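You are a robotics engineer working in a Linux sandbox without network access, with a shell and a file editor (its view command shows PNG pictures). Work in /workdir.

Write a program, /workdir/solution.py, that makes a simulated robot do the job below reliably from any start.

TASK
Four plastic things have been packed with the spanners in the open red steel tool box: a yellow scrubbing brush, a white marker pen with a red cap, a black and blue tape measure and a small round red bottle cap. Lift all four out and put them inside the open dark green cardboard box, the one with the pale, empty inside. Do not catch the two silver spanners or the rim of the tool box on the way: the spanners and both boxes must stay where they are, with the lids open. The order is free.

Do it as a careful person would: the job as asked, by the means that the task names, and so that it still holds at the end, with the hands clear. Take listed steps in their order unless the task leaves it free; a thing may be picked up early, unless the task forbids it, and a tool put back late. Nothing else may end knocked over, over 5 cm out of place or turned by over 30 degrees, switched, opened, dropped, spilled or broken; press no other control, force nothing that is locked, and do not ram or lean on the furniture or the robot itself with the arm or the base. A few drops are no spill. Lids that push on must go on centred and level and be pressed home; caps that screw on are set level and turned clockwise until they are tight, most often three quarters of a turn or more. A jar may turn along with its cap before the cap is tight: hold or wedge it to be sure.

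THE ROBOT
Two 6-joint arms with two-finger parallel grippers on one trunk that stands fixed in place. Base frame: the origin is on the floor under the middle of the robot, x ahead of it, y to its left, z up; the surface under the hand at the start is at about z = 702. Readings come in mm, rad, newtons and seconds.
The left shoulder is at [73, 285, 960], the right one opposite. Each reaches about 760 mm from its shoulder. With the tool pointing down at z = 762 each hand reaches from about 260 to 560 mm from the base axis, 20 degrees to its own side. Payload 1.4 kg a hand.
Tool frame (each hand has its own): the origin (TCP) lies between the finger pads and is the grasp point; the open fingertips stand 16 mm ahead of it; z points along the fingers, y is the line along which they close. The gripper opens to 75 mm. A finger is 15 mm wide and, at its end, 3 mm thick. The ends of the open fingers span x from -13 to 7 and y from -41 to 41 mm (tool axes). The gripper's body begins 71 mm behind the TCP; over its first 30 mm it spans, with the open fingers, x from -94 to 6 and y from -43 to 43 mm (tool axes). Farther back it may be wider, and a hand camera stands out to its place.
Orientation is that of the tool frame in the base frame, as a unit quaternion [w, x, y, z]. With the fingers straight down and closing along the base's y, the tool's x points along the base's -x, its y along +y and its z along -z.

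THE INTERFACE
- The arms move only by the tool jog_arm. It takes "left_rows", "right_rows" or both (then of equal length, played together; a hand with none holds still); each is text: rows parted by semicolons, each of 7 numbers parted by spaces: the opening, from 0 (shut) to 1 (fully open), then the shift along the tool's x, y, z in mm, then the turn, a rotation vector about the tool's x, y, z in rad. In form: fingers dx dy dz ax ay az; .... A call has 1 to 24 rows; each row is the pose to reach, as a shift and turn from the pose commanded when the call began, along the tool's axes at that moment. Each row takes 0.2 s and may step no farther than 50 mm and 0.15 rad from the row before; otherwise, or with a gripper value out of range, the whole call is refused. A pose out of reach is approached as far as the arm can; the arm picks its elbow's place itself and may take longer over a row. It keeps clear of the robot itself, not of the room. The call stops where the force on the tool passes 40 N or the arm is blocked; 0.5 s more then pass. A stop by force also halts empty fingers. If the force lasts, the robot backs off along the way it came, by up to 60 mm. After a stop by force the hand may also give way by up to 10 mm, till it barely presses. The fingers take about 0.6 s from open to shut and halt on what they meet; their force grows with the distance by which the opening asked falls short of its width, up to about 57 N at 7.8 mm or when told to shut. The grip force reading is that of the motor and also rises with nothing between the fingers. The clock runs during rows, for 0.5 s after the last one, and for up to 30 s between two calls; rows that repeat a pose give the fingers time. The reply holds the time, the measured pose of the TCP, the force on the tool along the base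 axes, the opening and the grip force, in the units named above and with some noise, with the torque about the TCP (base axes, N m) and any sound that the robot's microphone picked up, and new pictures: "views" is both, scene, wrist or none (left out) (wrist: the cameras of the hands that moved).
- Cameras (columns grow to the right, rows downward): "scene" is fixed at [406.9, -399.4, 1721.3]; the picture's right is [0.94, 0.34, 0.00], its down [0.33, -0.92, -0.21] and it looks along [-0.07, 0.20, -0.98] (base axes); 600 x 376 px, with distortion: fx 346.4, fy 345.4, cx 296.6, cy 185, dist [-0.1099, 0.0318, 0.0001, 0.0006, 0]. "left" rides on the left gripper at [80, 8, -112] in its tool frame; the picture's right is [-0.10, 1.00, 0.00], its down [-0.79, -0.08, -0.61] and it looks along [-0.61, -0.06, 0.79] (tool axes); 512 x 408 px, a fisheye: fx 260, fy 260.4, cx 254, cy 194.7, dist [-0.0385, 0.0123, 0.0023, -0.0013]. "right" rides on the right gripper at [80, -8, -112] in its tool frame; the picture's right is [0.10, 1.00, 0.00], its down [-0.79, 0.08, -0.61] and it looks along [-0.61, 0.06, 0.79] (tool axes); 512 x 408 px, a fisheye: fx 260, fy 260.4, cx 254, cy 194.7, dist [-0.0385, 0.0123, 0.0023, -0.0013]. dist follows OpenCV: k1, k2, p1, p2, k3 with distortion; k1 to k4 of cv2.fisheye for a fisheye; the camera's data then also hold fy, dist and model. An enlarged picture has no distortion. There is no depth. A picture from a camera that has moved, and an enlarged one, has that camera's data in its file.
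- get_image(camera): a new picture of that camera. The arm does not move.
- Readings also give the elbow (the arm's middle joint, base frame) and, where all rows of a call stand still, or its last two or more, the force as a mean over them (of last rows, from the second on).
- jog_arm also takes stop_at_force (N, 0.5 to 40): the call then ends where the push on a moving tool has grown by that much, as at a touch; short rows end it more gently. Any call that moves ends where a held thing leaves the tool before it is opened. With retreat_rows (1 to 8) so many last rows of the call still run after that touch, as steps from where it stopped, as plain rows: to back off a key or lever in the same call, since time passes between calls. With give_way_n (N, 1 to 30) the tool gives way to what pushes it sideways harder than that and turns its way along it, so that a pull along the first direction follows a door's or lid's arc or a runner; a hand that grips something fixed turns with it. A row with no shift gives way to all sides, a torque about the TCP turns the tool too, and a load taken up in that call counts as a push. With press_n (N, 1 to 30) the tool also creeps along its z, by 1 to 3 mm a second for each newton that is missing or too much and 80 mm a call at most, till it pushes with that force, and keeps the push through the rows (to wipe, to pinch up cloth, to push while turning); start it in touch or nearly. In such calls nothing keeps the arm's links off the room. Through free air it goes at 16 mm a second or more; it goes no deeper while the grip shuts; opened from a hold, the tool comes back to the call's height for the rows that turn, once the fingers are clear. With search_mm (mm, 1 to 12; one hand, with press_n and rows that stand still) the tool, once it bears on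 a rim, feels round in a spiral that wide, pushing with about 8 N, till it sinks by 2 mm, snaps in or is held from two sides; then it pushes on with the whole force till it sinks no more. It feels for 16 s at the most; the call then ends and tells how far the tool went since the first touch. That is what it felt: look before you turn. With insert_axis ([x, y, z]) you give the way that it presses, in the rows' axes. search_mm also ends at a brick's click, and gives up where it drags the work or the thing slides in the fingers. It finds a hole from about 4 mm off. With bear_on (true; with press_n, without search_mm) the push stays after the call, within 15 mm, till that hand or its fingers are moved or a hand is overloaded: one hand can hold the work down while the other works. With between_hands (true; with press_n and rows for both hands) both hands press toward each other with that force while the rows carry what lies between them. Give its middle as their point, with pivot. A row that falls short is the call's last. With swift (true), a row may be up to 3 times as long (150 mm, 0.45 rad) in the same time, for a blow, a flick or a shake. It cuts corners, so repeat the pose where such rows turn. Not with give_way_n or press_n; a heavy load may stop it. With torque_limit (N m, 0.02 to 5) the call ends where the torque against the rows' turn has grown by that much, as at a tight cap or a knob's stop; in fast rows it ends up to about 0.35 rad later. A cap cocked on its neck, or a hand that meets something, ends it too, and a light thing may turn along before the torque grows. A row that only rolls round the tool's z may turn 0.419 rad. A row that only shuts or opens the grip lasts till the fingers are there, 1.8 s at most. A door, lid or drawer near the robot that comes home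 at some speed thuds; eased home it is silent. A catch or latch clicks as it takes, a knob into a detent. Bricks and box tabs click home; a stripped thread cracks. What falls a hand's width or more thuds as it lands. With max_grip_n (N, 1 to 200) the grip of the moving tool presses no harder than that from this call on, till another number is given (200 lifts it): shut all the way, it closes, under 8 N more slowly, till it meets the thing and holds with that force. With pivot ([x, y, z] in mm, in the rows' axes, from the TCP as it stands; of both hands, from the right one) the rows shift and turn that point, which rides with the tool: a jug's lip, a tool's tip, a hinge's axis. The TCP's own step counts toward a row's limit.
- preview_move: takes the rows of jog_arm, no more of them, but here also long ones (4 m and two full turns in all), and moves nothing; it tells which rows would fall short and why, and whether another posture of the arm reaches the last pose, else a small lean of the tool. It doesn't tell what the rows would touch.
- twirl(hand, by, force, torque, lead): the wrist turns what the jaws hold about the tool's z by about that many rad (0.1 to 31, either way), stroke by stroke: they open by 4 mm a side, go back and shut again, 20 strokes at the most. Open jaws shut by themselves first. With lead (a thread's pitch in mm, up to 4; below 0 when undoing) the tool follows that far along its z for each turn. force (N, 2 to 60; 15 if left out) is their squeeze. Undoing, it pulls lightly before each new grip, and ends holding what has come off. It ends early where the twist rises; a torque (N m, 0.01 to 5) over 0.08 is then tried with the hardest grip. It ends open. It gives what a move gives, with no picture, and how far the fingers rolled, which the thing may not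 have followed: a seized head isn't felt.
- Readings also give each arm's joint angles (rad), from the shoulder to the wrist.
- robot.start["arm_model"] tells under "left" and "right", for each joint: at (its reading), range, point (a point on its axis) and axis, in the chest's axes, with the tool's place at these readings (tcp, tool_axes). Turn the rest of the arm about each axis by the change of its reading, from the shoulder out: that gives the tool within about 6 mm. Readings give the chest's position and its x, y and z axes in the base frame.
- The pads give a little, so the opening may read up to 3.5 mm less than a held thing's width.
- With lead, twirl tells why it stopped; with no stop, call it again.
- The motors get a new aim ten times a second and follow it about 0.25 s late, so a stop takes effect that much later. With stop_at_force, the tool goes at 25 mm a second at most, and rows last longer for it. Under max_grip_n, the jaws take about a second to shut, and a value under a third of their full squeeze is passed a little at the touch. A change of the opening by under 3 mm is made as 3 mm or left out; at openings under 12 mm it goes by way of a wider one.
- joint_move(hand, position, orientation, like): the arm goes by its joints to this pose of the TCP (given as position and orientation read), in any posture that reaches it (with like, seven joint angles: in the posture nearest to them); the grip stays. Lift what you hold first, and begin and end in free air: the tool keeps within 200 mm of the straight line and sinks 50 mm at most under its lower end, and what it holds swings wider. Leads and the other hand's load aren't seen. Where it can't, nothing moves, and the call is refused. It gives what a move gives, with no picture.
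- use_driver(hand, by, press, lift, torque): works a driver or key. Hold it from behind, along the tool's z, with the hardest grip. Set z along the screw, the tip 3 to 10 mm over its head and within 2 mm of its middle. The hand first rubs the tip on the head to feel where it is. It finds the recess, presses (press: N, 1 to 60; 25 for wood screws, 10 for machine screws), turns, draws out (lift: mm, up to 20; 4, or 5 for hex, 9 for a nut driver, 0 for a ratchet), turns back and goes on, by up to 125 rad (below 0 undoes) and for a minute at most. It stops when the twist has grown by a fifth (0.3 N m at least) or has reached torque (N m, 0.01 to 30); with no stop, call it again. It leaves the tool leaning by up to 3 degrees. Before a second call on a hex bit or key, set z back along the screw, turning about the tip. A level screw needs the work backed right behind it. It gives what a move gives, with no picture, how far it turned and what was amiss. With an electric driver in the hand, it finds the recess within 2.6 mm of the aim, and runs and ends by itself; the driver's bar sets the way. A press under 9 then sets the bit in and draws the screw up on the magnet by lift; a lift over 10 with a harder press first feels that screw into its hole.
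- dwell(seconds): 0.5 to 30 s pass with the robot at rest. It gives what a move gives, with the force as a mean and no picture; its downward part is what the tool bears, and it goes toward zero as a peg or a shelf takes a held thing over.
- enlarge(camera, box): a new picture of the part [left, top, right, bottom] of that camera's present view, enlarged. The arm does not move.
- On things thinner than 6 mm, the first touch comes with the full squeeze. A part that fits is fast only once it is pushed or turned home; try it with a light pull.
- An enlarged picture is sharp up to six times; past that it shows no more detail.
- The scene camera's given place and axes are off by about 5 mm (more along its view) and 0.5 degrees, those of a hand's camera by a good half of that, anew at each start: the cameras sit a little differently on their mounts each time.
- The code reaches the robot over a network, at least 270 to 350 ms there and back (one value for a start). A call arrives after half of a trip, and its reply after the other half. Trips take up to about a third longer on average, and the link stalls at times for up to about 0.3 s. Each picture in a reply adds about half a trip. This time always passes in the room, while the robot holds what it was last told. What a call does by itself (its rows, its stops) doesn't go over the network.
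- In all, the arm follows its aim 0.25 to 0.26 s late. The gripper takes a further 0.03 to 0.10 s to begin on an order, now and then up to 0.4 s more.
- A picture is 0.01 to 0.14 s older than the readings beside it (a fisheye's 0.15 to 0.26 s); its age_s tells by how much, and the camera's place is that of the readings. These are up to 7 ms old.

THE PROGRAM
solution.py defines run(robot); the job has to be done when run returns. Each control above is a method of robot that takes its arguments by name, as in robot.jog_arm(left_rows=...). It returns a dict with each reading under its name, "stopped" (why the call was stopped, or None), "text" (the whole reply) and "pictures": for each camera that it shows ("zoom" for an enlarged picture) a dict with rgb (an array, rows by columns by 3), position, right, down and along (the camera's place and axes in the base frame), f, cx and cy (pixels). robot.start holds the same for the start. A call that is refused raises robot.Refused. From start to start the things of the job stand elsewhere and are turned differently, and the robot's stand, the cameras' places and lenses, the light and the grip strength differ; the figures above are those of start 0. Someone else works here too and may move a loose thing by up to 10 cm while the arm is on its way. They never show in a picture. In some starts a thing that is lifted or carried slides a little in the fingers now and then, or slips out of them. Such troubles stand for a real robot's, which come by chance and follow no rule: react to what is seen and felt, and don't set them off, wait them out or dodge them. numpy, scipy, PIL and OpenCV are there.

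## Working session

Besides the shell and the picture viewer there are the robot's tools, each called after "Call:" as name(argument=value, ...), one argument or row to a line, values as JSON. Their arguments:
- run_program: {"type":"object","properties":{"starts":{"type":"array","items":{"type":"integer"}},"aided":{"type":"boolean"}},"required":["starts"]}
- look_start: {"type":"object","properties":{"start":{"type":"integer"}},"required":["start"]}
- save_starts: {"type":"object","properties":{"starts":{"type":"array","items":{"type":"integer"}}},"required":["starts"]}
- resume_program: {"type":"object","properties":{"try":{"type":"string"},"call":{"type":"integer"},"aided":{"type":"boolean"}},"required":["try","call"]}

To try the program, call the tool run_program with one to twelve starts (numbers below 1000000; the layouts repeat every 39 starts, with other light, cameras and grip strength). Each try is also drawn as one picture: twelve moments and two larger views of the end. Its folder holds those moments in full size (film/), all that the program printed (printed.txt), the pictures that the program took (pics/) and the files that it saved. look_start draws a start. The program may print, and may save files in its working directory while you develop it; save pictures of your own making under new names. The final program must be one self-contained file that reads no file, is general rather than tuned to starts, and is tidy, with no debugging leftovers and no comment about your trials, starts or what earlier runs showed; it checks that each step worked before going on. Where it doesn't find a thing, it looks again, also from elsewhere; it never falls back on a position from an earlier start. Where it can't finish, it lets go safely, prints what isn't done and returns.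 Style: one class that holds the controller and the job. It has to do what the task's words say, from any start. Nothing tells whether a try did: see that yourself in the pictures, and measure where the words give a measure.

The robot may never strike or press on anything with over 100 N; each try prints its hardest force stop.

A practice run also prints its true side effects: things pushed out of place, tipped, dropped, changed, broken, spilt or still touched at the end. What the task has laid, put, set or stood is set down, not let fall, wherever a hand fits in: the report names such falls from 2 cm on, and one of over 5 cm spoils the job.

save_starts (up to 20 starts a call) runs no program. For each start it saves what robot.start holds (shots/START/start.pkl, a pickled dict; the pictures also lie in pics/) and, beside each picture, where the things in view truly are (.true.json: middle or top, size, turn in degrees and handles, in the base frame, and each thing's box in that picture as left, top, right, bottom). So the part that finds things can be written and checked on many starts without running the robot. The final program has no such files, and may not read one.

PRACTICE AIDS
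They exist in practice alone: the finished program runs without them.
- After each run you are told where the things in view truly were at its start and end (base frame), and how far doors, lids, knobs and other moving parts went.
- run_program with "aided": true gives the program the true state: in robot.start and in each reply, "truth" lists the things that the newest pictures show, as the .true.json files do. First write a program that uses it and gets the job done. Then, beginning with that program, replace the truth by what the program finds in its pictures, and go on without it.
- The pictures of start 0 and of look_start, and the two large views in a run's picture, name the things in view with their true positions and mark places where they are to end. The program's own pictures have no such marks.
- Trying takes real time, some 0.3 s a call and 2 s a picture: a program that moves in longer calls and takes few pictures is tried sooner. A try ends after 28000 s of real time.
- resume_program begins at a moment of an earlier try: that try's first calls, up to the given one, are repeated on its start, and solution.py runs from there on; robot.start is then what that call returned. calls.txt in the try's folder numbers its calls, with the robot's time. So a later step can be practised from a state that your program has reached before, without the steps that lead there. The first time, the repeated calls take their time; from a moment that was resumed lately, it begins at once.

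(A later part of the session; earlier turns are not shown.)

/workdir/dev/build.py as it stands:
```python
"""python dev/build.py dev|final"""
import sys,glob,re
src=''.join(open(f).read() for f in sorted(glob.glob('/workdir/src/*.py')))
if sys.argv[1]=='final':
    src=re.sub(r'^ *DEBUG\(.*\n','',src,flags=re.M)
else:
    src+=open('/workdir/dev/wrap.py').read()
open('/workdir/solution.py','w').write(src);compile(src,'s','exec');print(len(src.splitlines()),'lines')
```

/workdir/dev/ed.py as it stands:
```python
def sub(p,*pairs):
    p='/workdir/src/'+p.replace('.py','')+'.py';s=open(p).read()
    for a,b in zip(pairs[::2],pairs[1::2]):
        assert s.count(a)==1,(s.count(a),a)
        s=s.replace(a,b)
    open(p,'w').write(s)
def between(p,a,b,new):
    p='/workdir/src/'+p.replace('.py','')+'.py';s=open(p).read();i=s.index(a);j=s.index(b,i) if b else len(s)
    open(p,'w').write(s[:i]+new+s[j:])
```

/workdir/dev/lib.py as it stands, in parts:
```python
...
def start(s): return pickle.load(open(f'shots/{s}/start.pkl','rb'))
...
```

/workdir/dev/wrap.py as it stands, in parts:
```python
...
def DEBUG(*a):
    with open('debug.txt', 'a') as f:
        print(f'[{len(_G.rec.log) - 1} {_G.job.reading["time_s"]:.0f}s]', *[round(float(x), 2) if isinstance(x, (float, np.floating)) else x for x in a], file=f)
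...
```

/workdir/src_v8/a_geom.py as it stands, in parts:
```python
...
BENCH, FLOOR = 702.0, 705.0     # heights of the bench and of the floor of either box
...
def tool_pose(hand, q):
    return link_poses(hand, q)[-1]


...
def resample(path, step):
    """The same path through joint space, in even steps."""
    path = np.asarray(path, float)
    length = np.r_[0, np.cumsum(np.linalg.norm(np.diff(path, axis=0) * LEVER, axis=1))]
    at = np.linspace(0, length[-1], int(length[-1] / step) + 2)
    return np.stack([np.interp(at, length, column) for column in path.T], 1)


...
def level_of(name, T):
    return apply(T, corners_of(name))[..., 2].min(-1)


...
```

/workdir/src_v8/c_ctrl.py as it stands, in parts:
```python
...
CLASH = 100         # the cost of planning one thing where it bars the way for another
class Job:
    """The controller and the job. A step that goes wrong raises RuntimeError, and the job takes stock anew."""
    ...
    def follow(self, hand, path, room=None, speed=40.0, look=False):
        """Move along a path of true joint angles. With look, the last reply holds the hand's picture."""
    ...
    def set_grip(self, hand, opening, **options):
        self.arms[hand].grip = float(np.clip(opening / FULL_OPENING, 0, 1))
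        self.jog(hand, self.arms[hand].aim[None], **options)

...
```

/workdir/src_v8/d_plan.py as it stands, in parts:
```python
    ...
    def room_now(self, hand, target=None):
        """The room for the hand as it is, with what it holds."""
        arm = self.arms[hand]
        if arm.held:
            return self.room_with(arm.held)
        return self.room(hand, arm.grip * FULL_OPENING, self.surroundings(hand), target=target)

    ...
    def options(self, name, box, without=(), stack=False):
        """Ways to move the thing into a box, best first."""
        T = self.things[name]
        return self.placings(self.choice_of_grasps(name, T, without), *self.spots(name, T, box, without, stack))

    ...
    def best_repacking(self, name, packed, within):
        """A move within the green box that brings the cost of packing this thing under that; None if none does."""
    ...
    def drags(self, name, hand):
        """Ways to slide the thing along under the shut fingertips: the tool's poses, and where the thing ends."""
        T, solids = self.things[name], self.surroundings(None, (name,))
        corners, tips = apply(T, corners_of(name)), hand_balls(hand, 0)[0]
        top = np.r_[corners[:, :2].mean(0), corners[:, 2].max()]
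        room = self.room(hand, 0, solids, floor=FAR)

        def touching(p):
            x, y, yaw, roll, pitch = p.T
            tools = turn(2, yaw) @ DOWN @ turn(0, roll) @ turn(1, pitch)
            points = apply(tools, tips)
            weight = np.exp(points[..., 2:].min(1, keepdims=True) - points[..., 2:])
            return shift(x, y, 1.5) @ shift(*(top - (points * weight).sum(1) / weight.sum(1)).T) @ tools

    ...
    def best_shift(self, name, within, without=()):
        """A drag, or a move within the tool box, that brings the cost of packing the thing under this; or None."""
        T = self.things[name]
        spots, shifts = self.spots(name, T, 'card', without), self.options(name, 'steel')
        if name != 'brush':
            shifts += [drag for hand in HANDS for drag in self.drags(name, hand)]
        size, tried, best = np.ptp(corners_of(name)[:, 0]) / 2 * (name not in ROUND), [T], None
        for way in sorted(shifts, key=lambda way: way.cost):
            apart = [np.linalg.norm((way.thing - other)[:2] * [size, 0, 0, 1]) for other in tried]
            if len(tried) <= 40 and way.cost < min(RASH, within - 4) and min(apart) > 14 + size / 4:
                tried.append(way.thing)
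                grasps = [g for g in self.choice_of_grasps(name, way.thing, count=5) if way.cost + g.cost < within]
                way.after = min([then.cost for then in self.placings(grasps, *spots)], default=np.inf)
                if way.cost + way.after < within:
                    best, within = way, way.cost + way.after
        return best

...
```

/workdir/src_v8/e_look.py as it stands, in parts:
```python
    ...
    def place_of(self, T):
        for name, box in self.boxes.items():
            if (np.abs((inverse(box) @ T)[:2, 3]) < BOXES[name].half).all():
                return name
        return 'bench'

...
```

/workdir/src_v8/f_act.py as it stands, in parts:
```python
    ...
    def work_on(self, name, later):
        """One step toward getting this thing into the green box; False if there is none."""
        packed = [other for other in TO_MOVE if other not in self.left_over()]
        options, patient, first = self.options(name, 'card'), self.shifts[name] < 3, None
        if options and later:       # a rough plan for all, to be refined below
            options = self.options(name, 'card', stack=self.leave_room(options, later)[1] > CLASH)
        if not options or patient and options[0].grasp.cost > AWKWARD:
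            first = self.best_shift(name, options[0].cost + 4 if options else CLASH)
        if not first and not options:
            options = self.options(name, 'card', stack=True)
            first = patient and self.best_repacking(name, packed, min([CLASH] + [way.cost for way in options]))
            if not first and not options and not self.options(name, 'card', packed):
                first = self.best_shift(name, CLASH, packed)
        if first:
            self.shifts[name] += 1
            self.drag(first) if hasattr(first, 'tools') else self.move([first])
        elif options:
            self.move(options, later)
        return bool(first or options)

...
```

```bash
cd /workdir && cat > /tmp/e1.py <<'EOF'
from ed import *
sub('f_act', """            first = patient and self.best_repacking(name, packed, min([CLASH] + [way.cost for way in options]))
            if not first and not options and not self.options(name, 'card', packed):
                first = self.best_shift(name, CLASH, packed)
""", """            if not options and not self.options(name, 'card', packed):      # it would not go into an empty box either
                first = self.best_shift(name, CLASH, packed)
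            elif patient:
                first = self.best_repacking(name, packed, min([2 * CLASH] + [way.cost for way in options]))
""")
sub('d_plan', """        top = np.r_[corners[:, :2].mean(0), corners[:, 2].max()]
""", """        top = np.r_[np.average(corners[:, :2], 0, np.exp(corners[:, 2] / 3)), corners[:, 2].max()]
""")
sub('d_plan', """        if name != 'brush':
""", """        if name != 'brush' or T[2, 2] < 0.9:        # the upright brush would tip
""")
EOF
./py /tmp/e1.py && time ./py dev/t_topple.py b 4 18 33 8 2>&1 | tail
```

```text
4 ma>c0(3+2) ta>c0(1+8) bo>c0(4+7) drop LEFT brush 146s
18 ma>c0(10+2) ta>c0(13+4) drag bo bo>c0(4+11) drop LEFT brush 183s
33 ma>c0(6+11) ta>c0(22+3) drag bo bo>c0(8+8) drop ta>c0(2+8) br>c20(8+74)  96s
8 ma>c0(9+10) ta>c0(4+3) bo>c0(4+7) drop LEFT brush 110s
real	4m53.576s
user	6m33.635s
sys	1m48.428s
```

```bash
cd /workdir && ls runs | wc -l && grep -l "slipped" runs/*/printed.txt | while read f; do echo $f $(grep -h slipped $f | tr '\n' ';'); done; ls runs | sed 's/_.*//' | sort | uniq -c | tr '\n' ' '
```

```text
107
runs/011_start59/printed.txt Trouble: the bottle cap has slipped out of the hand;
      1 003       1 004       1 005      12 006       1 007       2 008       3 009       6 010      10 011      12 012       1 015      12 016       8 017      10 018       3 020      12 021      12 022 
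```

```bash
cd /workdir && ls runs/022_start3931 && grep -l "slipped" runs/*/debug.txt | while read f; do echo $f $(grep -h slipped $f | tr '\n' ';'); done; cat dev/wrap.py; cat runs/022_start3931/printed.txt
```

```text
calls.txt
debug.txt
film
film.png
log.pkl
pics
printed.txt
solution.py
runs/011_start59/debug.txt [95 324s] PRINT Trouble: the bottle cap has slipped out of the hand;

import pickle, time, traceback, copy
np.set_printoptions(precision=1, suppress=True, linewidth=170)
_G = Record(job=None, rec=None)
def DEBUG(*a):
    with open('debug.txt', 'a') as f:
        print(f'[{len(_G.rec.log) - 1} {_G.job.reading["time_s"]:.0f}s]', *[round(float(x), 2) if isinstance(x, (float, np.floating)) else x for x in a], file=f)
class Rec:
    def __init__(s, r): s.r = r; s.start = r.start; s.Refused = r.Refused; s.log = [('start', {}, r.start, None)]
    def __getattr__(s, n):
        def f(**k):
            J = _G.job
            state = copy.deepcopy({key: getattr(J, key) for key in ('boxes', 'things', 'bottles', 'arms')})
            rep = getattr(s.r, n)(**k); s.log.append((n, k, rep, state)); return rep
        return f
def run(robot):
    if set(robot.start.get('pictures') or {}) != {'scene', 'left', 'right'}:
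        reps = {c: robot.get_image(camera=c) for c in ('scene', 'left', 'right')}
        st = dict(robot.dwell(seconds=0.5)); st['pictures'] = {c: r['pictures'][c] for c, r in reps.items()}
        class Resumed:
            start = st
            def __getattr__(s, n, r=robot): return getattr(r, n)
        robot = Resumed()
    R = _G.rec = Rec(robot); J = _G.job = Job(R); t0 = time.time(); c0 = time.process_time()
    def say(*a): DEBUG('PRINT', *a); __import__('builtins').print(*a)
    globals()['print'] = lambda *a, **k: __import__('builtins').print(*a, **k) if k else say(*a)
    try:
        J.run()
    except Exception:
        say(traceback.format_exc()[-700:])
    finally:
        DEBUG('end real', round(time.time() - t0), 'cpu', round(time.process_time() - c0))
        pickle.dump(R.log, open('log.pkl', 'wb'))
Trouble: the right arm was stopped: stopped in row 6 (right hand): the held thing left the tool; the commanded pose is now the measured one
Trouble: there is no clear path for the tape measure
Trouble: the tape measure is not where it was
Trouble: the right hand did not get hold of the tape measure
Trouble: the right hand did not get hold of the tape measure
Trouble: the right arm was stopped: stopped in row 6 (right hand): the held thing left the tool; the commanded pose is now the measured one
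Not in the green box: brush
```

```bash
cd /workdir && grep -l "held thing left" runs/*/printed.txt | while read f; do d=$(dirname $f); echo $d $(grep -E "\] (grip|PRINT Trouble: .*(held thing left|slipped)|PRINT (All|Not))" $d/debug.txt | sed -E 's/.*grip ([a-z]+).*/\1/; s/.*(held thing left|slipped).*/SLIP/; s/.*PRINT All.*/OK/; s/.*PRINT Not.*/FAIL/' | tr '\n' ' '); done
```

```text
runs/009_start103 marker tape SLIP tape bottle brush brush OK
runs/009_start41 marker tape tape bottle marker brush SLIP brush brush brush FAIL
runs/010_start68 marker SLIP tape bottle brush FAIL
runs/011_start59 marker tape SLIP marker tape bottle SLIP brush bottle bottle OK
runs/011_start75 marker tape SLIP tape bottle FAIL
runs/012_start59 marker tape SLIP tape bottle bottle brush brush OK
runs/012_start61 marker tape SLIP tape SLIP tape SLIP tape bottle tape SLIP brush OK
runs/012_start64 marker tape SLIP tape bottle brush brush FAIL
runs/017_start0 marker tape bottle brush brush SLIP brush OK
runs/017_start37 marker tape bottle brush SLIP brush tape marker OK
runs/018_start1 marker SLIP marker tape bottle brush OK
runs/018_start50 marker tape bottle brush SLIP brush OK
runs/021_start3915 marker SLIP marker tape bottle brush OK
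runs/022_start3931 marker tape SLIP tape bottle tape tape brush brush brush brush brush brush brush SLIP FAIL
```

```bash
cd /workdir && (timeout 1500 ./py dev/t_shift.py > /tmp/shift.txt 2>&1; cat /tmp/shift.txt)
```

```text
Still running in the background as job /tmp/bash_jobs.1000/8c302c4c1cc7 (pid 11453).
```

```bash
cat /tmp/shift.txt
```

```text
0 | mark r16 3+2 | tape r32 1+8 | bott r40 4+6 | brus r26 2+11 r11 [7,5]  80s
1 | mark r16 4+9 r26 | tape r32 1+3 | bott r40 4+6 r10 | brus r26 1+8 r11 [9,10]  86s
2 | mark r16 7+5 r13 | tape r32 2+5 | bott r40 6+11 r20 | brus r26 3+8 r22 [12,8]  67s
3 | mark r16 4+7 r26 | tape r32 1+5 | bott r40 4+7 r10 | brus r26 1+8 [10,8]  81s
4 | mark r16 3+7 r26 | tape r32 1+3 | bott r40 4+7 r10 | brus r26 3+9 r11 [9,8]  71s
5 | mark r16 5+6 r19 | tape r32 1+4 | bott r40 4+8 r20 | brus r26 4+9 r22 [9,7]  75s
6 | mark r16 4+3 | tape r32 1+7 | bott r40 4+6 | brus r26 3+12 r22 [8,5]  78s
7 | mark r16 5+7 r20 | tape r32 1+4 | bott r40 4+7 r20 | brus r26 3+9 r33 [8,8]  84s
8 | mark r16 9+9 r12 | tape r32 4+2 | bott r40 4+7 r10 | brus l26 6+14 r45 [9,5]  64s
10 | mark r16 3+3 | tape r32 1+7 | bott r40 4+7 | brus r26 1+10 [9,6]  83s
11 | mark r16 7+16 r26 | tape r32 1+2 | bott r40 4+7 r20 | brus r26 6+16 r32 [7,5]  80s
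12 | mark r16 4+10 r26 | tape r32 1+6 | bott r40 4+7 r10 | brus r26 2+10 r22 [7,5]  89s
13 | mark r16 3+7 r26 | tape r32 1+4 | bott r40 4+7 r20 | brus r26 1+9 r11 [9,8]  96s
14 | mark r16 3+4 | tape r32 1+7 | bott r40 4+6 | brus r26 5+11 r11 [8,7]  84s
15 | mark r16 4+5 r13 | tape r32 1+4 | bott r40 4+7 r10 | brus r26 2+8 r22 [9,9]  78s
17 | mark r16 4+6 r26 | tape r32 1+5 | bott r40 4+7 r10 | brus r26 1+9 r11 [8,9]  89s
18 | mark r16 10+2 | tape r68 13+4 | drag bott l 5>8 | bott r40 4+10 r20 | brus r26 5+8 r22 [10,7]  105s
19 | mark r16 3+12 r26 | tape r32 1+4 | bott r40 4+6 r20 | brus r26 2+8 r22 [10,8]  88s
20 | mark l16 4+9 r32 | tape l32 2+5 | bott l40 10+8 r10 | brus l26 3+12 r32 [10,8]  70s
21 | mark r16 4+8 r26 | tape r32 1+3 | bott r40 4+6 r20 | brus r26 1+8 r11 [9,7]  72s
22 | mark r16 3+2 | tape r32 1+6 | bott r40 4+6 | brus r26 2+14 [6,4]  63s
23 | mark r16 3+8 r26 | tape r32 1+4 | bott r40 4+7 r10 | brus r26 1+8 [10,7]  86s
24 | mark r16 5+7 r20 | tape r32 1+3 | bott r40 4+7 r20 | brus r26 4+10 r33 [9,6]  75s
25 | mark r16 13+9 r12 | tape r32 5+2 | bott r40 8+8 r20 | brus l26 8+4 r45 RELAY | brus r26 5+14 r32 [10,5]  62s
26 | mark r16 9+5 | tape r68 13+6 | drag bott r 3>9 | bott r40 2+8 r20 | brus r26 1+8 r11 [10,5]  104s
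27 | mark r16 4+8 r19 | tape r32 1+4 | bott r40 4+7 r20 | brus r26 3+7 r33 [9,9]  74s
28 | mark r16 6+3 | tape r68 14+5 | drag bott l 4>8 | bott l40 7+13 r20 | brus r26 4+9 r22 [11,6]  112s
29 | mark r16 6+7 r25 | tape r32 2+7 | bott r40 4+9 r20 | brus r26 7+12 r45 [8,5]  74s
```

```bash
cd /workdir && cat > dev/drop.py <<'EOF'

# practice only: let one thing fall part way along its first carry, to try the recovery
_put = Job.put
def _dropping(self, hand, thing, path, q):
    held = self.arms[hand].held
    seed = int(self.robot.start['pictures']['scene']['rgb'].sum())
    pick = ('tape measure', 'tape measure', 'brush')[seed % 3]
    if getattr(self, 'dropped', False) or held.name != pick:
        return _put(self, hand, thing, path, q)
    self.dropped = True
    rng = np.random.default_rng(seed)
    path = resample(path, 3)
    poses = tool_pose(hand, path) @ held.carried
    inside = np.cumprod([self.place_of(T) == 'steel' for T in poses]).sum()
    n = max(int(inside * rng.uniform(0.35, 0.9)), 3)
    self.follow(hand, path[:n], self.room_now(hand))
    DEBUG('DROP', held.name, 'height', level_of(held.name, poses[n]) - FLOOR)
    self.set_grip(hand, 75)
    self.arms[hand].held = None
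    raise RuntimeError('dropped on purpose')
Job.put = _dropping
EOF
sleep 240; cat /tmp/shift.txt | tail -11
```

```text
26 | mark r16 9+5 | tape r68 13+6 | drag bott r 3>9 | bott r40 2+8 r20 | brus r26 1+8 r11 [10,5]  104s
27 | mark r16 4+8 r19 | tape r32 1+4 | bott r40 4+7 r20 | brus r26 3+7 r33 [9,9]  74s
28 | mark r16 6+3 | tape r68 14+5 | drag bott l 4>8 | bott l40 7+13 r20 | brus r26 4+9 r22 [11,6]  112s
29 | mark r16 6+7 r25 | tape r32 2+7 | bott r40 4+9 r20 | brus r26 7+12 r45 [8,5]  74s
30 | mark r16 5+7 r20 | tape r32 1+4 | bott r40 4+7 r10 | brus r26 3+8 r33 [11,8]  91s
31 | mark r16 3+3 | tape r32 1+5 | bott r40 4+6 | brus r26 2+12 r22 [7,5]  86s
32 | mark l16 8+10 r38 | tape r32 15+4 | drag bott l 2>6 | bott r40 2+8 r20 | brus l26 2+9 r22 [9,7]  86s
33 | mark l16 6+8 r26 | drag tape l 1>11 | tape r32 12+8 | drag bott l 3>8 | bott l40 1+20 r20 | brus l26 7+18 r32 [6,7]  88s
34 | mark l16 4+5 r19 | tape l32 1+4 | bott l40 5+8 | brus l26 4+16 r32 [9,6]  70s
35 | mark r16 4+7 r26 | tape r32 1+4 | bott r40 4+6 r20 | brus r26 1+9 r11 [8,7]  78s
36 | mark l16 6+8 r32 | tape r68 14+7 | bott l40 11+13 r20 | brus l26 5+18 r32 [8,4]  52s
```

```bash
cd /workdir && sleep 100; tail -4 /tmp/shift.txt; pgrep -fa t_shift | head -2; python dev/build.py dev && cat dev/drop.py >> solution.py && python -c "import ast;ast.parse(open('solution.py').read())"
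```

```text
34 | mark l16 4+5 r19 | tape l32 1+4 | bott l40 5+8 | brus l26 4+16 r32 [9,6]  70s
35 | mark r16 4+7 r26 | tape r32 1+4 | bott r40 4+6 r20 | brus r26 1+9 r11 [8,7]  78s
36 | mark l16 6+8 r32 | tape r68 14+7 | bott l40 11+13 r20 | brus l26 5+18 r32 [8,4]  52s
37 | mark r16 7+7 r26 | tape r32 1+5 | bott r40 5+11 r20 | brus r26 3+7 r22 [10,9]  74s
1965 lines
```

Call:
run_program(
  starts=[3931,3900,3901,3905,3910,3911,3920,3922,3924,3925,3934,3937],
)

```text
start 3931: the program ran to its end; ended at 680 s after 136 calls; force stops 0; side effects: none; picture: runs/023_start3931/film.png
truly, at the start (base frame, mm): scrubbing brush middle [610.0, -81.0, 747.0], turned -90.0 degrees; green brake pad box middle [407.0, -402.0, 737.0], turned -158.0 degrees; marker pen middle [490.0, -84.0, 714.0], turned -90.0 degrees; tape measure middle [379.0, -44.0, 738.0], turned -90.0 degrees; lid middle [380.0, -134.0, 716.0], turned -90.0 degrees; spanner middle [555.0, -47.0, 709.0], turned -90.0 degrees; spanner middle [440.0, -74.0, 708.0], turned -90.0 degrees; left tool box latch middle [360.0, -193.0, 764.0], turned to 0.0 degrees (shut 0.0, open 60.0); green brake pad box lid middle [466.0, -552.0, 840.0], turned to 150.0 degrees (shut 0.0, open 150.0); fuel bottle cap middle [700.0, -250.0, 886.0], turned -90.0 degrees; right tool box latch middle [640.0, -193.0, 764.0], turned to 0.0 degrees (shut 0.0, open 60.0); red tool box middle [500.0, -64.0, 740.0], turned 0.0 degrees; tool box lid middle [500.0, 102.0, 896.0], turned to 100.0 degrees (shut 0.0, open 100.0); fuel bottle middle [700.0, -250.0, 797.0], turned -90.0 degrees; funnel middle [720.0, -390.0, 752.0], turned -90.0 degrees; spark plugs carton middle [665.0, 325.0, 729.0], turned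 -99.0 degrees
truly, at the end (base frame, mm): scrubbing brush middle [376.0, -412.0, 747.0], turned 69.0 degrees; green brake pad box middle [407.0, -402.0, 737.0], turned -158.0 degrees; marker pen middle [452.0, -442.0, 715.0], turned -163.0 degrees; tape measure middle [465.0, -376.0, 721.0], turned 24.0 degrees; lid middle [319.0, -396.0, 716.0], turned -135.0 degrees; spanner middle [556.0, -47.0, 709.0], turned -89.0 degrees; spanner middle [436.0, -74.0, 708.0], turned -88.0 degrees; green brake pad box lid middle [466.0, -552.0, 840.0], turned to 150.0 degrees (shut 0.0, open 150.0)
truly, parts that move: left tool box latch turns from 0 (shut) to 60 (open) degrees: 0 at the start, 0 to 0 on the way, 0 at the end; green brake pad box lid turns from 0 (shut) to 150 (open) degrees: 150 at the start, 150 to 150 on the way, 150 at the end; right tool box latch turns from 0 (shut) to 60 (open) degrees: 0 at the start, 0 to 0 on the way, 0 at the end; tool box lid turns from 0 (shut) to 100 (open) degrees: 100 at the start, 100 to 100 on the way, 100 at the end
Trouble: the marker pen is not where it was
Trouble: dropped on purpose
Trouble: the right hand does not get to the tape measure
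Trouble: the right hand does not get to the tape measure
Trouble: the right hand does not get to the tape measure
All four things are in the green box.

start 3900: the program ran to its end; ended at 375 s after 86 calls; force stops 0; side effects: none; picture: runs/023_start3900/film.png
truly, at the start (base frame, mm): scrubbing brush middle [560.0, -79.0, 747.0], turned -90.0 degrees; green brake pad box middle [373.0, -418.0, 737.0], turned -71.0 degrees; marker pen middle [440.0, -82.0, 714.0], turned -90.0 degrees; tape measure middle [329.0, -42.0, 738.0], turned -90.0 degrees; lid middle [330.0, -132.0, 716.0], turned -90.0 degrees; spanner middle [505.0, -45.0, 709.0], turned -90.0 degrees; spanner middle [390.0, -72.0, 708.0], turned -90.0 degrees; left tool box latch middle [310.0, -191.0, 764.0], turned to 0.0 degrees (shut 0.0, open 60.0); green brake pad box lid middle [526.0, -368.0, 840.0], turned to 150.0 degrees (shut 0.0, open 150.0); tool box lid middle [450.0, 104.0, 896.0], turned to 100.0 degrees (shut 0.0, open 100.0); red tool box middle [450.0, -62.0, 740.0], turned 0.0 degrees; right tool box latch middle [590.0, -191.0, 764.0], turned to 0.0 degrees (shut 0.0, open 60.0); fuel bottle cap middle [650.0, -350.0, 886.0], turned -90.0 degrees; crimper anvil middle [569.0, 644.0, 819.0], slid to -0.0 (shut 0.0, open 11.0); rubber mallet middle [444.0, 603.0, 732.0], turned -126.0 degrees; fuel bottle middle [650.0, -350.0, 797.0], turned -90.0 degrees
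truly, at the end (base frame, mm): scrubbing brush middle [405.0, -411.0, 747.0], turned 111.0 degrees; green brake pad box middle [373.0, -418.0, 737.0], turned -71.0 degrees; marker pen middle [330.0, -448.0, 714.0], turned -83.0 degrees; tape measure middle [375.0, -479.0, 738.0], turned 106.0 degrees; lid middle [330.0, -351.0, 716.0], turned 129.0 degrees; spanner middle [505.0, -45.0, 709.0], turned -90.0 degrees; spanner middle [390.0, -72.0, 708.0], turned -90.0 degrees
truly, parts that move: left tool box latch turns from 0 (shut) to 60 (open) degrees: 0 at the start, 0 to 0 on the way, 0 at the end; green brake pad box lid turns from 0 (shut) to 150 (open) degrees: 150 at the start, 149.9 to 150 on the way, 150 at the end; tool box lid turns from 0 (shut) to 100 (open) degrees: 100 at the start, 100 to 100 on the way, 100 at the end; right tool box latch turns from 0 (shut) to 60 (open) degrees: 0 at the start, 0 to 0 on the way, 0 at the end; crimper anvil slides from 0 (shut) to 11 (open) mm: -0 at the start, -0 to -0 on the way, -0 at the end; crimper jaws turns from 0 (shut) to 6 (open) degrees: -0 at the start, -0 to -0 on the way, -0 at the end; parts scale tare button slides from 0 (shut) to 2 (open) mm: -0 at the start, -0 to -0 on the way, -0 at the end
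Trouble: dropped on purpose
All four things are in the green box.

start 3901: the program ran to its end; ended at 440 s after 96 calls; force stops 0; side effects: none; picture: runs/023_start3901/film.png
truly, at the start (base frame, mm): scrubbing brush middle [512.0, 3.0, 747.0], turned -90.0 degrees; green brake pad box middle [344.0, -266.0, 737.0], turned -111.0 degrees; marker pen middle [392.0, 0.0, 714.0], turned -90.0 degrees; tape measure middle [282.0, 40.0, 738.0], turned -90.0 degrees; lid middle [282.0, -50.0, 716.0], turned -90.0 degrees; spanner middle [457.0, 37.0, 709.0], turned -90.0 degrees; spanner middle [342.0, 10.0, 708.0], turned -90.0 degrees; tool box lid middle [402.0, 186.0, 896.0], turned to 100.0 degrees (shut 0.0, open 100.0); left tool box latch middle [262.0, -109.0, 764.0], turned to 0.0 degrees (shut 0.0, open 60.0); red tool box middle [402.0, 20.0, 740.0], turned 0.0 degrees; green brake pad box lid middle [494.0, -326.0, 840.0], turned to 150.0 degrees (shut 0.0, open 150.0); right tool box latch middle [542.0, -109.0, 764.0], turned to 0.0 degrees (shut 0.0, open 60.0); fuel bottle cap middle [650.0, -300.0, 886.0], turned -90.0 degrees; spark plugs carton middle [615.0, 275.0, 729.0], turned -99.0 degrees; fuel bottle middle [650.0, -300.0, 797.0], turned -90.0 degrees
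truly, at the end (base frame, mm): scrubbing brush middle [376.0, -276.0, 747.0], turned -116.0 degrees; green brake pad box middle [344.0, -267.0, 737.0], turned -111.0 degrees; marker pen middle [304.0, -229.0, 713.0], turned -111.0 degrees; tape measure middle [350.0, -212.0, 738.0], turned -117.0 degrees; lid middle [294.0, -332.0, 716.0], turned -87.0 degrees; spanner middle [456.0, 37.0, 709.0], turned -90.0 degrees; spanner middle [342.0, 10.0, 708.0], turned -90.0 degrees; tool box lid middle [402.0, 186.0, 896.0], turned to 100.0 degrees (shut 0.0, open 100.0)
truly, parts that move: tool box lid turns from 0 (shut) to 100 (open) degrees: 100 at the start, 100 to 100 on the way, 100 at the end; left tool box latch turns from 0 (shut) to 60 (open) degrees: 0 at the start, 0 to 0 on the way, 0 at the end; green brake pad box lid turns from 0 (shut) to 150 (open) degrees: 150 at the start, 150 to 150 on the way, 150 at the end; right tool box latch turns from 0 (shut) to 60 (open) degrees: 0 at the start, 0 to 0 on the way, 0 at the end
Trouble: the right arm was stopped: stopped in row 9 (right hand): the held thing left the tool; the commanded pose is now the measured one
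Trouble: dropped on purpose
All four things are in the green box.

start 3905: the program ran to its end; ended at 356 s after 81 calls; force stops 0; side effects: none; picture: runs/023_start3905/film.png
truly, at the start (base frame, mm): scrubbing brush middle [651.0, -47.0, 747.0], turned -90.0 degrees; green brake pad box middle [420.0, -379.0, 737.0], turned 153.0 degrees; marker pen middle [531.0, -50.0, 714.0], turned -90.0 degrees; tape measure middle [420.0, -10.0, 738.0], turned -90.0 degrees; lid middle [421.0, -100.0, 716.0], turned -90.0 degrees; spanner middle [596.0, -13.0, 709.0], turned -90.0 degrees; spanner middle [481.0, -40.0, 708.0], turned -90.0 degrees; left tool box latch middle [401.0, -159.0, 764.0], turned to 0.0 degrees (shut 0.0, open 60.0); green brake pad box lid middle [346.0, -522.0, 840.0], turned to 150.0 degrees (shut 0.0, open 150.0); tool box lid middle [541.0, 136.0, 896.0], turned to 100.0 degrees (shut 0.0, open 100.0); fuel bottle cap middle [700.0, -350.0, 886.0], turned -90.0 degrees; red tool box middle [541.0, -30.0, 740.0], turned 0.0 degrees; fuel bottle middle [700.0, -350.0, 797.0], turned -90.0 degrees; right tool box latch middle [681.0, -159.0, 764.0], turned to 0.0 degrees (shut 0.0, open 60.0)
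truly, at the end (base frame, mm): scrubbing brush middle [439.0, -355.0, 747.0], turned 157.0 degrees; green brake pad box middle [420.0, -379.0, 737.0], turned 153.0 degrees; marker pen middle [402.0, -435.0, 715.0], turned 148.0 degrees; tape measure middle [452.0, -415.0, 738.0], turned 158.0 degrees; lid middle [340.0, -371.0, 716.0], turned 175.0 degrees; spanner middle [596.0, -13.0, 709.0], turned -90.0 degrees; spanner middle [481.0, -40.0, 708.0], turned -90.0 degrees; green brake pad box lid middle [346.0, -522.0, 840.0], turned to 150.0 degrees (shut 0.0, open 150.0)
truly, parts that move: left tool box latch turns from 0 (shut) to 60 (open) degrees: 0 at the start, 0 to 0 on the way, 0 at the end; green brake pad box lid turns from 0 (shut) to 150 (open) degrees: 150 at the start, 150 to 150 on the way, 150 at the end; tool box lid turns from 0 (shut) to 100 (open) degrees: 100 at the start, 100 to 100 on the way, 100 at the end; right tool box latch turns from 0 (shut) to 60 (open) degrees: 0 at the start, 0 to 0 on the way, 0 at the end; parts scale tare button slides from 0 (shut) to 2 (open) mm: -0 at the start, -0 to -0 on the way, -0 at the end
Trouble: dropped on purpose
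All four things are in the green box.

start 3910: the program ran to its end; ended at 371 s after 82 calls; force stops 0; side effects: none; picture: runs/023_start3910/film.png
truly, at the start (base frame, mm): scrubbing brush middle [510.0, -38.0, 747.0], turned -90.0 degrees; green brake pad box middle [383.0, -359.0, 737.0], turned -121.0 degrees; marker pen middle [390.0, -41.0, 714.0], turned -90.0 degrees; tape measure middle [279.0, -1.0, 738.0], turned -90.0 degrees; lid middle [280.0, -91.0, 716.0], turned -90.0 degrees; spanner middle [455.0, -4.0, 709.0], turned -90.0 degrees; spanner middle [340.0, -31.0, 708.0], turned -90.0 degrees; left tool box latch middle [260.0, -150.0, 764.0], turned to 0.0 degrees (shut 0.0, open 60.0); tool box lid middle [400.0, 145.0, 896.0], turned to 100.0 degrees (shut 0.0, open 100.0); green brake pad box lid middle [521.0, -442.0, 840.0], turned to 150.0 degrees (shut 0.0, open 150.0); fuel bottle cap middle [600.0, -300.0, 886.0], turned -90.0 degrees; right tool box latch middle [540.0, -150.0, 764.0], turned to 0.0 degrees (shut 0.0, open 60.0); fuel bottle middle [600.0, -300.0, 797.0], turned -90.0 degrees; red tool box middle [400.0, -21.0, 740.0], turned 0.0 degrees; spark plugs carton middle [565.0, 275.0, 729.0], turned -99.0 degrees; crimper anvil middle [519.0, 694.0, 819.0], slid to -0.0 (shut 0.0, open 11.0)
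truly, at the end (base frame, mm): scrubbing brush middle [356.0, -343.0, 747.0], turned -115.0 degrees; green brake pad box middle [382.0, -359.0, 737.0], turned -120.0 degrees; marker pen middle [446.0, -364.0, 713.0], turned 64.0 degrees; tape measure middle [420.0, -328.0, 738.0], turned 68.0 degrees; lid middle [377.0, -438.0, 716.0], turned -116.0 degrees; spanner middle [455.0, -4.0, 709.0], turned -90.0 degrees; spanner middle [340.0, -31.0, 708.0], turned -90.0 degrees; green brake pad box lid middle [521.0, -442.0, 840.0], turned to 150.0 degrees (shut 0.0, open 150.0)
truly, parts that move: left tool box latch turns from 0 (shut) to 60 (open) degrees: 0 at the start, 0 to 0 on the way, 0 at the end; tool box lid turns from 0 (shut) to 100 (open) degrees: 100 at the start, 100 to 100 on the way, 100 at the end; green brake pad box lid turns from 0 (shut) to 150 (open) degrees: 150 at the start, 150 to 150 on the way, 150 at the end; right tool box latch turns from 0 (shut) to 60 (open) degrees: 0 at the start, 0 to 0 on the way, 0 at the end; crimper anvil slides from 0 (shut) to 11 (open) mm: -0 at the start, -0 to -0 on the way, -0 at the end; crimper jaws turns from 0 (shut) to 6 (open) degrees: -0 at the start, -0 to -0 on the way, -0 at the end
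Trouble: dropped on purpose
All four things are in the green box.

start 3911: the program ran to its end; ended at 603 s after 138 calls; force stops 0; side effects: none; picture: runs/023_start3911/film.png
truly, at the start (base frame, mm): scrubbing brush middle [610.0, -43.0, 747.0], turned -90.0 degrees; green brake pad box middle [521.0, -347.0, 737.0], turned -21.0 degrees; marker pen middle [490.0, -46.0, 714.0], turned -90.0 degrees; tape measure middle [379.0, -6.0, 738.0], turned -90.0 degrees; lid middle [380.0, -96.0, 716.0], turned -90.0 degrees; spanner middle [555.0, -9.0, 709.0], turned -90.0 degrees; spanner middle [440.0, -36.0, 708.0], turned -90.0 degrees; left tool box latch middle [360.0, -155.0, 764.0], turned to 0.0 degrees (shut 0.0, open 60.0); green brake pad box lid middle [580.0, -197.0, 840.0], turned to 150.0 degrees (shut 0.0, open 150.0); tool box lid middle [500.0, 140.0, 896.0], turned to 100.0 degrees (shut 0.0, open 100.0); fuel bottle cap middle [700.0, -300.0, 886.0], turned -90.0 degrees; red tool box middle [500.0, -26.0, 740.0], turned 0.0 degrees; fuel bottle middle [700.0, -300.0, 797.0], turned -90.0 degrees
truly, at the end (base frame, mm): scrubbing brush middle [499.0, -392.0, 747.0], turned 160.0 degrees; green brake pad box middle [521.0, -366.0, 737.0], turned -15.0 degrees; marker pen middle [559.0, -319.0, 714.0], turned -14.0 degrees; tape measure middle [638.0, 68.0, 739.0], turned 10.0 degrees; lid middle [463.0, -315.0, 716.0], turned -173.0 degrees; spanner middle [552.0, -7.0, 709.0], turned -89.0 degrees; spanner middle [440.0, -36.0, 708.0], turned -90.0 degrees
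truly, parts that move: left tool box latch turns from 0 (shut) to 60 (open) degrees: 0 at the start, 0 to 0 on the way, 0 at the end; green brake pad box lid turns from 0 (shut) to 150 (open) degrees: 150 at the start, 150 to 150 on the way, 150 at the end; tool box lid turns from 0 (shut) to 100 (open) degrees: 100 at the start, 100 to 100 on the way, 100 at the end; right tool box latch turns from 0 (shut) to 60 (open) degrees: 0 at the start, 0 to 0 on the way, 0 at the end
Trouble: dropped on purpose
Trouble: the right arm is 30 mm off its path
Not in the green box: tape measure

start 3920: the program ran to its end; ended at 577 s after 127 calls; force stops 0; side effects: none; picture: runs/023_start3920/film.png
truly, at the start (base frame, mm): scrubbing brush middle [680.0, 153.0, 747.0], turned -90.0 degrees; green brake pad box middle [443.0, -136.0, 737.0], turned 111.0 degrees; marker pen middle [560.0, 150.0, 714.0], turned -90.0 degrees; tape measure middle [449.0, 190.0, 738.0], turned -90.0 degrees; lid middle [450.0, 100.0, 716.0], turned -90.0 degrees; spanner middle [625.0, 187.0, 709.0], turned -90.0 degrees; spanner middle [510.0, 160.0, 708.0], turned -90.0 degrees; green brake pad box lid middle [291.0, -191.0, 840.0], turned to 150.0 degrees (shut 0.0, open 150.0); tool box lid middle [570.0, 336.0, 896.0], turned to 100.0 degrees (shut 0.0, open 100.0); left tool box latch middle [430.0, 41.0, 764.0], turned to 0.0 degrees (shut 0.0, open 60.0); red tool box middle [570.0, 170.0, 740.0], turned 0.0 degrees
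truly, at the end (base frame, mm): scrubbing brush middle [703.0, 161.0, 731.0], turned -89.0 degrees; green brake pad box middle [443.0, -136.0, 737.0], turned 111.0 degrees; marker pen middle [479.0, -93.0, 715.0], turned -81.0 degrees; tape measure middle [440.0, -84.0, 738.0], turned 115.0 degrees; lid middle [499.0, -201.0, 716.0], turned -38.0 degrees; spanner middle [629.0, 187.0, 709.0], turned -88.0 degrees; spanner middle [513.0, 161.0, 708.0], turned -87.0 degrees; green brake pad box lid middle [291.0, -191.0, 840.0], turned to 150.0 degrees (shut 0.0, open 150.0)
truly, parts that move: green brake pad box lid turns from 0 (shut) to 150 (open) degrees: 150 at the start, 150 to 150 on the way, 150 at the end; tool box lid turns from 0 (shut) to 100 (open) degrees: 100 at the start, 100 to 100 on the way, 100 at the end; left tool box latch turns from 0 (shut) to 60 (open) degrees: 0 at the start, 0 to 0 on the way, 0 at the end; right tool box latch turns from 0 (shut) to 60 (open) degrees: 0 at the start, 0 to 0 on the way, 0 at the end; parts scale tare button slides from 0 (shut) to 2 (open) mm: -0 at the start, -0 to -0 on the way, -0 at the end
Trouble: the marker pen is not where it was
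Trouble: dropped on purpose
Trouble: the left arm was stopped: stopped in row 8 (left hand): the held thing left the tool; the commanded pose is now the measured one
Not in the green box: brush

start 3922: the program ran to its end; ended at 398 s after 82 calls; force stops 0; side effects: none; picture: runs/023_start3922/film.png
truly, at the start (base frame, mm): scrubbing brush middle [497.0, -47.0, 747.0], turned -90.0 degrees; green brake pad box middle [334.0, -345.0, 737.0], turned -63.0 degrees; marker pen middle [377.0, -50.0, 714.0], turned -90.0 degrees; tape measure middle [267.0, -10.0, 738.0], turned -90.0 degrees; lid middle [267.0, -100.0, 716.0], turned -90.0 degrees; spanner middle [442.0, -13.0, 709.0], turned -90.0 degrees; spanner middle [327.0, -40.0, 708.0], turned -90.0 degrees; tool box lid middle [387.0, 136.0, 896.0], turned to 100.0 degrees (shut 0.0, open 100.0); green brake pad box lid middle [478.0, -273.0, 840.0], turned to 150.0 degrees (shut 0.0, open 150.0); left tool box latch middle [247.0, -159.0, 764.0], turned to 0.0 degrees (shut 0.0, open 60.0); red tool box middle [387.0, -30.0, 740.0], turned 0.0 degrees; right tool box latch middle [527.0, -159.0, 764.0], turned to 0.0 degrees (shut 0.0, open 60.0); fuel bottle cap middle [650.0, -350.0, 886.0], turned -90.0 degrees; fuel bottle middle [650.0, -350.0, 797.0], turned -90.0 degrees
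truly, at the end (base frame, mm): scrubbing brush middle [362.0, -335.0, 747.0], turned 123.0 degrees; green brake pad box middle [334.0, -345.0, 737.0], turned -63.0 degrees; marker pen middle [307.0, -388.0, 713.0], turned 112.0 degrees; tape measure middle [344.0, -400.0, 738.0], turned 116.0 degrees; lid middle [280.0, -289.0, 716.0], turned 130.0 degrees; spanner middle [442.0, -13.0, 709.0], turned -90.0 degrees; spanner middle [328.0, -35.0, 708.0], turned -91.0 degrees
truly, parts that move: tool box lid turns from 0 (shut) to 100 (open) degrees: 100 at the start, 100 to 100 on the way, 100 at the end; green brake pad box lid turns from 0 (shut) to 150 (open) degrees: 150 at the start, 150 to 150 on the way, 150 at the end; left tool box latch turns from 0 (shut) to 60 (open) degrees: 0 at the start, 0 to 0 on the way, 0 at the end; right tool box latch turns from 0 (shut) to 60 (open) degrees: 0 at the start, 0 to 0 on the way, 0 at the end
Trouble: dropped on purpose
All four things are in the green box.

start 3924: the program ran to its end; ended at 430 s after 96 calls; force stops 0; side effects: none; picture: runs/023_start3924/film.png
truly, at the start (base frame, mm): scrubbing brush middle [659.0, 3.0, 747.0], turned -90.0 degrees; green brake pad box middle [472.0, -316.0, 737.0], turned 173.0 degrees; marker pen middle [539.0, 0.0, 714.0], turned -90.0 degrees; tape measure middle [428.0, 40.0, 738.0], turned -90.0 degrees; lid middle [429.0, -50.0, 716.0], turned -90.0 degrees; spanner middle [604.0, 37.0, 709.0], turned -90.0 degrees; spanner middle [489.0, 10.0, 708.0], turned -90.0 degrees; left tool box latch middle [409.0, -109.0, 764.0], turned to 0.0 degrees (shut 0.0, open 60.0); green brake pad box lid middle [452.0, -476.0, 840.0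], turned to 150.0 degrees (shut 0.0, open 150.0); fuel bottle cap middle [650.0, -300.0, 886.0], turned -90.0 degrees; tool box lid middle [549.0, 186.0, 896.0], turned to 100.0 degrees (shut 0.0, open 100.0); fuel bottle middle [650.0, -300.0, 797.0], turned -90.0 degrees; red tool box middle [549.0, 20.0, 740.0], turned 0.0 degrees; right tool box latch middle [689.0, -109.0, 764.0], turned to 0.0 degrees (shut 0.0, open 60.0); crimper anvil middle [569.0, 694.0, 819.0], slid to -0.0 (shut 0.0, open 11.0); rubber mallet middle [444.0, 653.0, 732.0], turned -126.0 degrees
truly, at the end (base frame, mm): scrubbing brush middle [455.0, -347.0, 747.0], turned 173.0 degrees; green brake pad box middle [472.0, -316.0, 737.0], turned 173.0 degrees; marker pen middle [496.0, -310.0, 714.0], turned 172.0 degrees; tape measure middle [506.0, -47.0, 724.0], turned 176.0 degrees; lid middle [483.0, -272.0, 716.0], turned 95.0 degrees; spanner middle [604.0, 37.0, 709.0], turned -90.0 degrees; spanner middle [486.0, 11.0, 708.0], turned -93.0 degrees; green brake pad box lid middle [452.0, -476.0, 840.0], turned to 150.0 degrees (shut 0.0, open 150.0)
truly, parts that move: left tool box latch turns from 0 (shut) to 60 (open) degrees: 0 at the start, 0 to 0 on the way, 0 at the end; green brake pad box lid turns from 0 (shut) to 150 (open) degrees: 150 at the start, 150 to 150 on the way, 150 at the end; tool box lid turns from 0 (shut) to 100 (open) degrees: 100 at the start, 100 to 100 on the way, 100 at the end; right tool box latch turns from 0 (shut) to 60 (open) degrees: 0 at the start, 0 to 0 on the way, 0 at the end; crimper anvil slides from 0 (shut) to 11 (open) mm: -0 at the start, -0 to -0 on the way, -0 at the end; crimper jaws turns from 0 (shut) to 6 (open) degrees: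 -0 at the start, -0 to -0 on the way, -0 at the end; parts scale tare button slides from 0 (shut) to 2 (open) mm: -0 at the start, -0 to -0 on the way, -0 at the end
Trouble: dropped on purpose
Not in the green box: tape measure

start 3925: the program ran to its end; ended at 1510 s after 304 calls; force stops 0; side effects: none; picture: runs/023_start3925/film.png
truly, at the start (base frame, mm): scrubbing brush middle [719.0, 53.0, 747.0], turned -90.0 degrees; green brake pad box middle [543.0, -314.0, 737.0], turned 13.0 degrees; marker pen middle [599.0, 50.0, 714.0], turned -90.0 degrees; tape measure middle [488.0, 90.0, 738.0], turned -90.0 degrees; lid middle [489.0, 0.0, 716.0], turned -90.0 degrees; spanner middle [664.0, 87.0, 709.0], turned -90.0 degrees; spanner middle [549.0, 60.0, 708.0], turned -90.0 degrees; green brake pad box lid middle [506.0, -157.0, 840.0], turned to 150.0 degrees (shut 0.0, open 150.0); left tool box latch middle [469.0, -59.0, 764.0], turned to 0.0 degrees (shut 0.0, open 60.0); tool box lid middle [609.0, 236.0, 896.0], turned to 100.0 degrees (shut 0.0, open 100.0); red tool box middle [609.0, 70.0, 740.0], turned 0.0 degrees; fuel bottle cap middle [700.0, -250.0, 886.0], turned -90.0 degrees; fuel bottle middle [700.0, -250.0, 797.0], turned -90.0 degrees
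truly, at the end (base frame, mm): scrubbing brush middle [523.0, 42.0, 732.0], turned -70.0 degrees; green brake pad box middle [543.0, -314.0, 737.0], turned 13.0 degrees; marker pen middle [610.0, 40.0, 713.0], turned -119.0 degrees; tape measure middle [530.0, -367.0, 738.0], turned -164.0 degrees; lid middle [632.0, -319.0, 725.0], turned 31.0 degrees; spanner middle [664.0, 87.0, 709.0], turned -90.0 degrees; spanner middle [549.0, 53.0, 708.0], turned -96.0 degrees
truly, parts that move: green brake pad box lid turns from 0 (shut) to 150 (open) degrees: 150 at the start, 150 to 150 on the way, 150 at the end; left tool box latch turns from 0 (shut) to 60 (open) degrees: 0 at the start, 0 to 0 on the way, 0 at the end; tool box lid turns from 0 (shut) to 100 (open) degrees: 100 at the start, 100 to 100 on the way, 100 at the end; right tool box latch turns from 0 (shut) to 60 (open) degrees: 0 at the start, 0 to 0 on the way, 0 at the end; parts scale tare button slides from 0 (shut) to 2 (open) mm: -0 at the start, -0 to -0 on the way, -0 at the end
Trouble: the right hand did not get hold of the marker pen
Trouble: the left arm was stopped: stopped in row 5 (left hand): the held thing left the tool; the commanded pose is now the measured one
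Trouble: dropped on purpose
Trouble: the right hand did not get hold of the brush
Trouble: the right hand does not get to the brush
Trouble: the right hand did not get hold of the brush
Trouble: the right hand did not get hold of the brush
Trouble: the right hand did not get hold of the brush
Trouble: the right arm is 40 mm off its path
Trouble: the right hand did not get hold of the brush
Trouble: the right hand did not get hold of the brush
Trouble: the right hand did not get hold of the brush
Trouble: the right hand did not get hold of the brush
Not in the green box: marker pen, brush

start 3934: the program ran to its end; ended at 505 s after 106 calls; force stops 0; side effects: none; picture: runs/023_start3934/film.png
truly, at the start (base frame, mm): scrubbing brush middle [712.0, 253.0, 747.0], turned -90.0 degrees; green brake pad box middle [445.0, -73.0, 737.0], turned 97.0 degrees; marker pen middle [592.0, 250.0, 714.0], turned -90.0 degrees; tape measure middle [482.0, 290.0, 738.0], turned -90.0 degrees; lid middle [482.0, 200.0, 716.0], turned -90.0 degrees; spanner middle [657.0, 287.0, 709.0], turned -90.0 degrees; spanner middle [542.0, 260.0, 708.0], turned -90.0 degrees; green brake pad box lid middle [284.0, -90.0, 840.0], turned to 150.0 degrees (shut 0.0, open 150.0); left tool box latch middle [462.0, 141.0, 764.0], turned to 0.0 degrees (shut 0.0, open 60.0); tool box lid middle [602.0, 436.0, 896.0], turned to 100.0 degrees (shut 0.0, open 100.0); red tool box middle [602.0, 270.0, 740.0], turned 0.0 degrees; fuel bottle cap middle [700.0, -50.0, 886.0], turned -90.0 degrees
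truly, at the end (base frame, mm): scrubbing brush middle [414.0, -81.0, 747.0], turned -76.0 degrees; green brake pad box middle [443.0, -74.0, 737.0], turned 97.0 degrees; marker pen middle [490.0, -68.0, 714.0], turned 99.0 degrees; tape measure middle [449.0, -22.0, 738.0], turned 103.0 degrees; lid middle [469.0, -153.0, 716.0], turned -129.0 degrees; spanner middle [657.0, 287.0, 709.0], turned -90.0 degrees; spanner middle [545.0, 259.0, 708.0], turned -89.0 degrees
truly, parts that move: green brake pad box lid turns from 0 (shut) to 150 (open) degrees: 150 at the start, 150 to 150 on the way, 150 at the end; left tool box latch turns from 0 (shut) to 60 (open) degrees: 0 at the start, 0 to 0 on the way, 0 at the end; tool box lid turns from 0 (shut) to 100 (open) degrees: 100 at the start, 100 to 100 on the way, 100 at the end; right tool box latch turns from 0 (shut) to 60 (open) degrees: 0 at the start, 0 to 0 on the way, 0 at the end; parts scale tare button slides from 0 (shut) to 2 (open) mm: -0 at the start, -0 to -0 on the way, -0 at the end
Trouble: the marker pen is not where it was
Trouble: dropped on purpose
All four things are in the green box.

start 3937: the program ran to its end; ended at 423 s after 88 calls; force stops 0; side effects: none; picture: runs/023_start3937/film.png
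truly, at the start (base frame, mm): scrubbing brush middle [560.0, -103.0, 747.0], turned -90.0 degrees; green brake pad box middle [466.0, -417.0, 737.0], turned 14.0 degrees; marker pen middle [440.0, -106.0, 714.0], turned -90.0 degrees; tape measure middle [329.0, -66.0, 738.0], turned -90.0 degrees; lid middle [330.0, -156.0, 716.0], turned -90.0 degrees; spanner middle [505.0, -69.0, 709.0], turned -90.0 degrees; spanner middle [390.0, -96.0, 708.0], turned -90.0 degrees; tool box lid middle [450.0, 80.0, 896.0], turned to 100.0 degrees (shut 0.0, open 100.0); green brake pad box lid middle [427.0, -260.0, 840.0], turned to 150.0 degrees (shut 0.0, open 150.0); left tool box latch middle [310.0, -215.0, 764.0], turned to 0.0 degrees (shut 0.0, open 60.0); red tool box middle [450.0, -86.0, 740.0], turned 0.0 degrees; fuel bottle cap middle [650.0, -300.0, 886.0], turned -90.0 degrees; right tool box latch middle [590.0, -215.0, 764.0], turned to 0.0 degrees (shut 0.0, open 60.0); fuel bottle middle [650.0, -300.0, 797.0], turned -90.0 degrees
truly, at the end (base frame, mm): scrubbing brush middle [481.0, -441.0, 747.0], turned -166.0 degrees; green brake pad box middle [466.0, -417.0, 737.0], turned 14.0 degrees; marker pen middle [492.0, -400.0, 714.0], turned -169.0 degrees; tape measure middle [396.0, -412.0, 738.0], turned 62.0 degrees; lid middle [490.0, -361.0, 716.0], turned 154.0 degrees; spanner middle [504.0, -68.0, 709.0], turned -90.0 degrees; spanner middle [390.0, -96.0, 708.0], turned -90.0 degrees
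truly, parts that move: tool box lid turns from 0 (shut) to 100 (open) degrees: 100 at the start, 100 to 100 on the way, 100 at the end; green brake pad box lid turns from 0 (shut) to 150 (open) degrees: 150 at the start, 150 to 150 on the way, 150 at the end; left tool box latch turns from 0 (shut) to 60 (open) degrees: 0 at the start, 0 to 0 on the way, 0 at the end; right tool box latch turns from 0 (shut) to 60 (open) degrees: 0 at the start, 0 to 0 on the way, 0 at the end; parts scale tare button slides from 0 (shut) to 2 (open) mm: -0 at the start, -0 to -0 on the way, -0 at the end
Trouble: dropped on purpose
All four things are in the green box.
```

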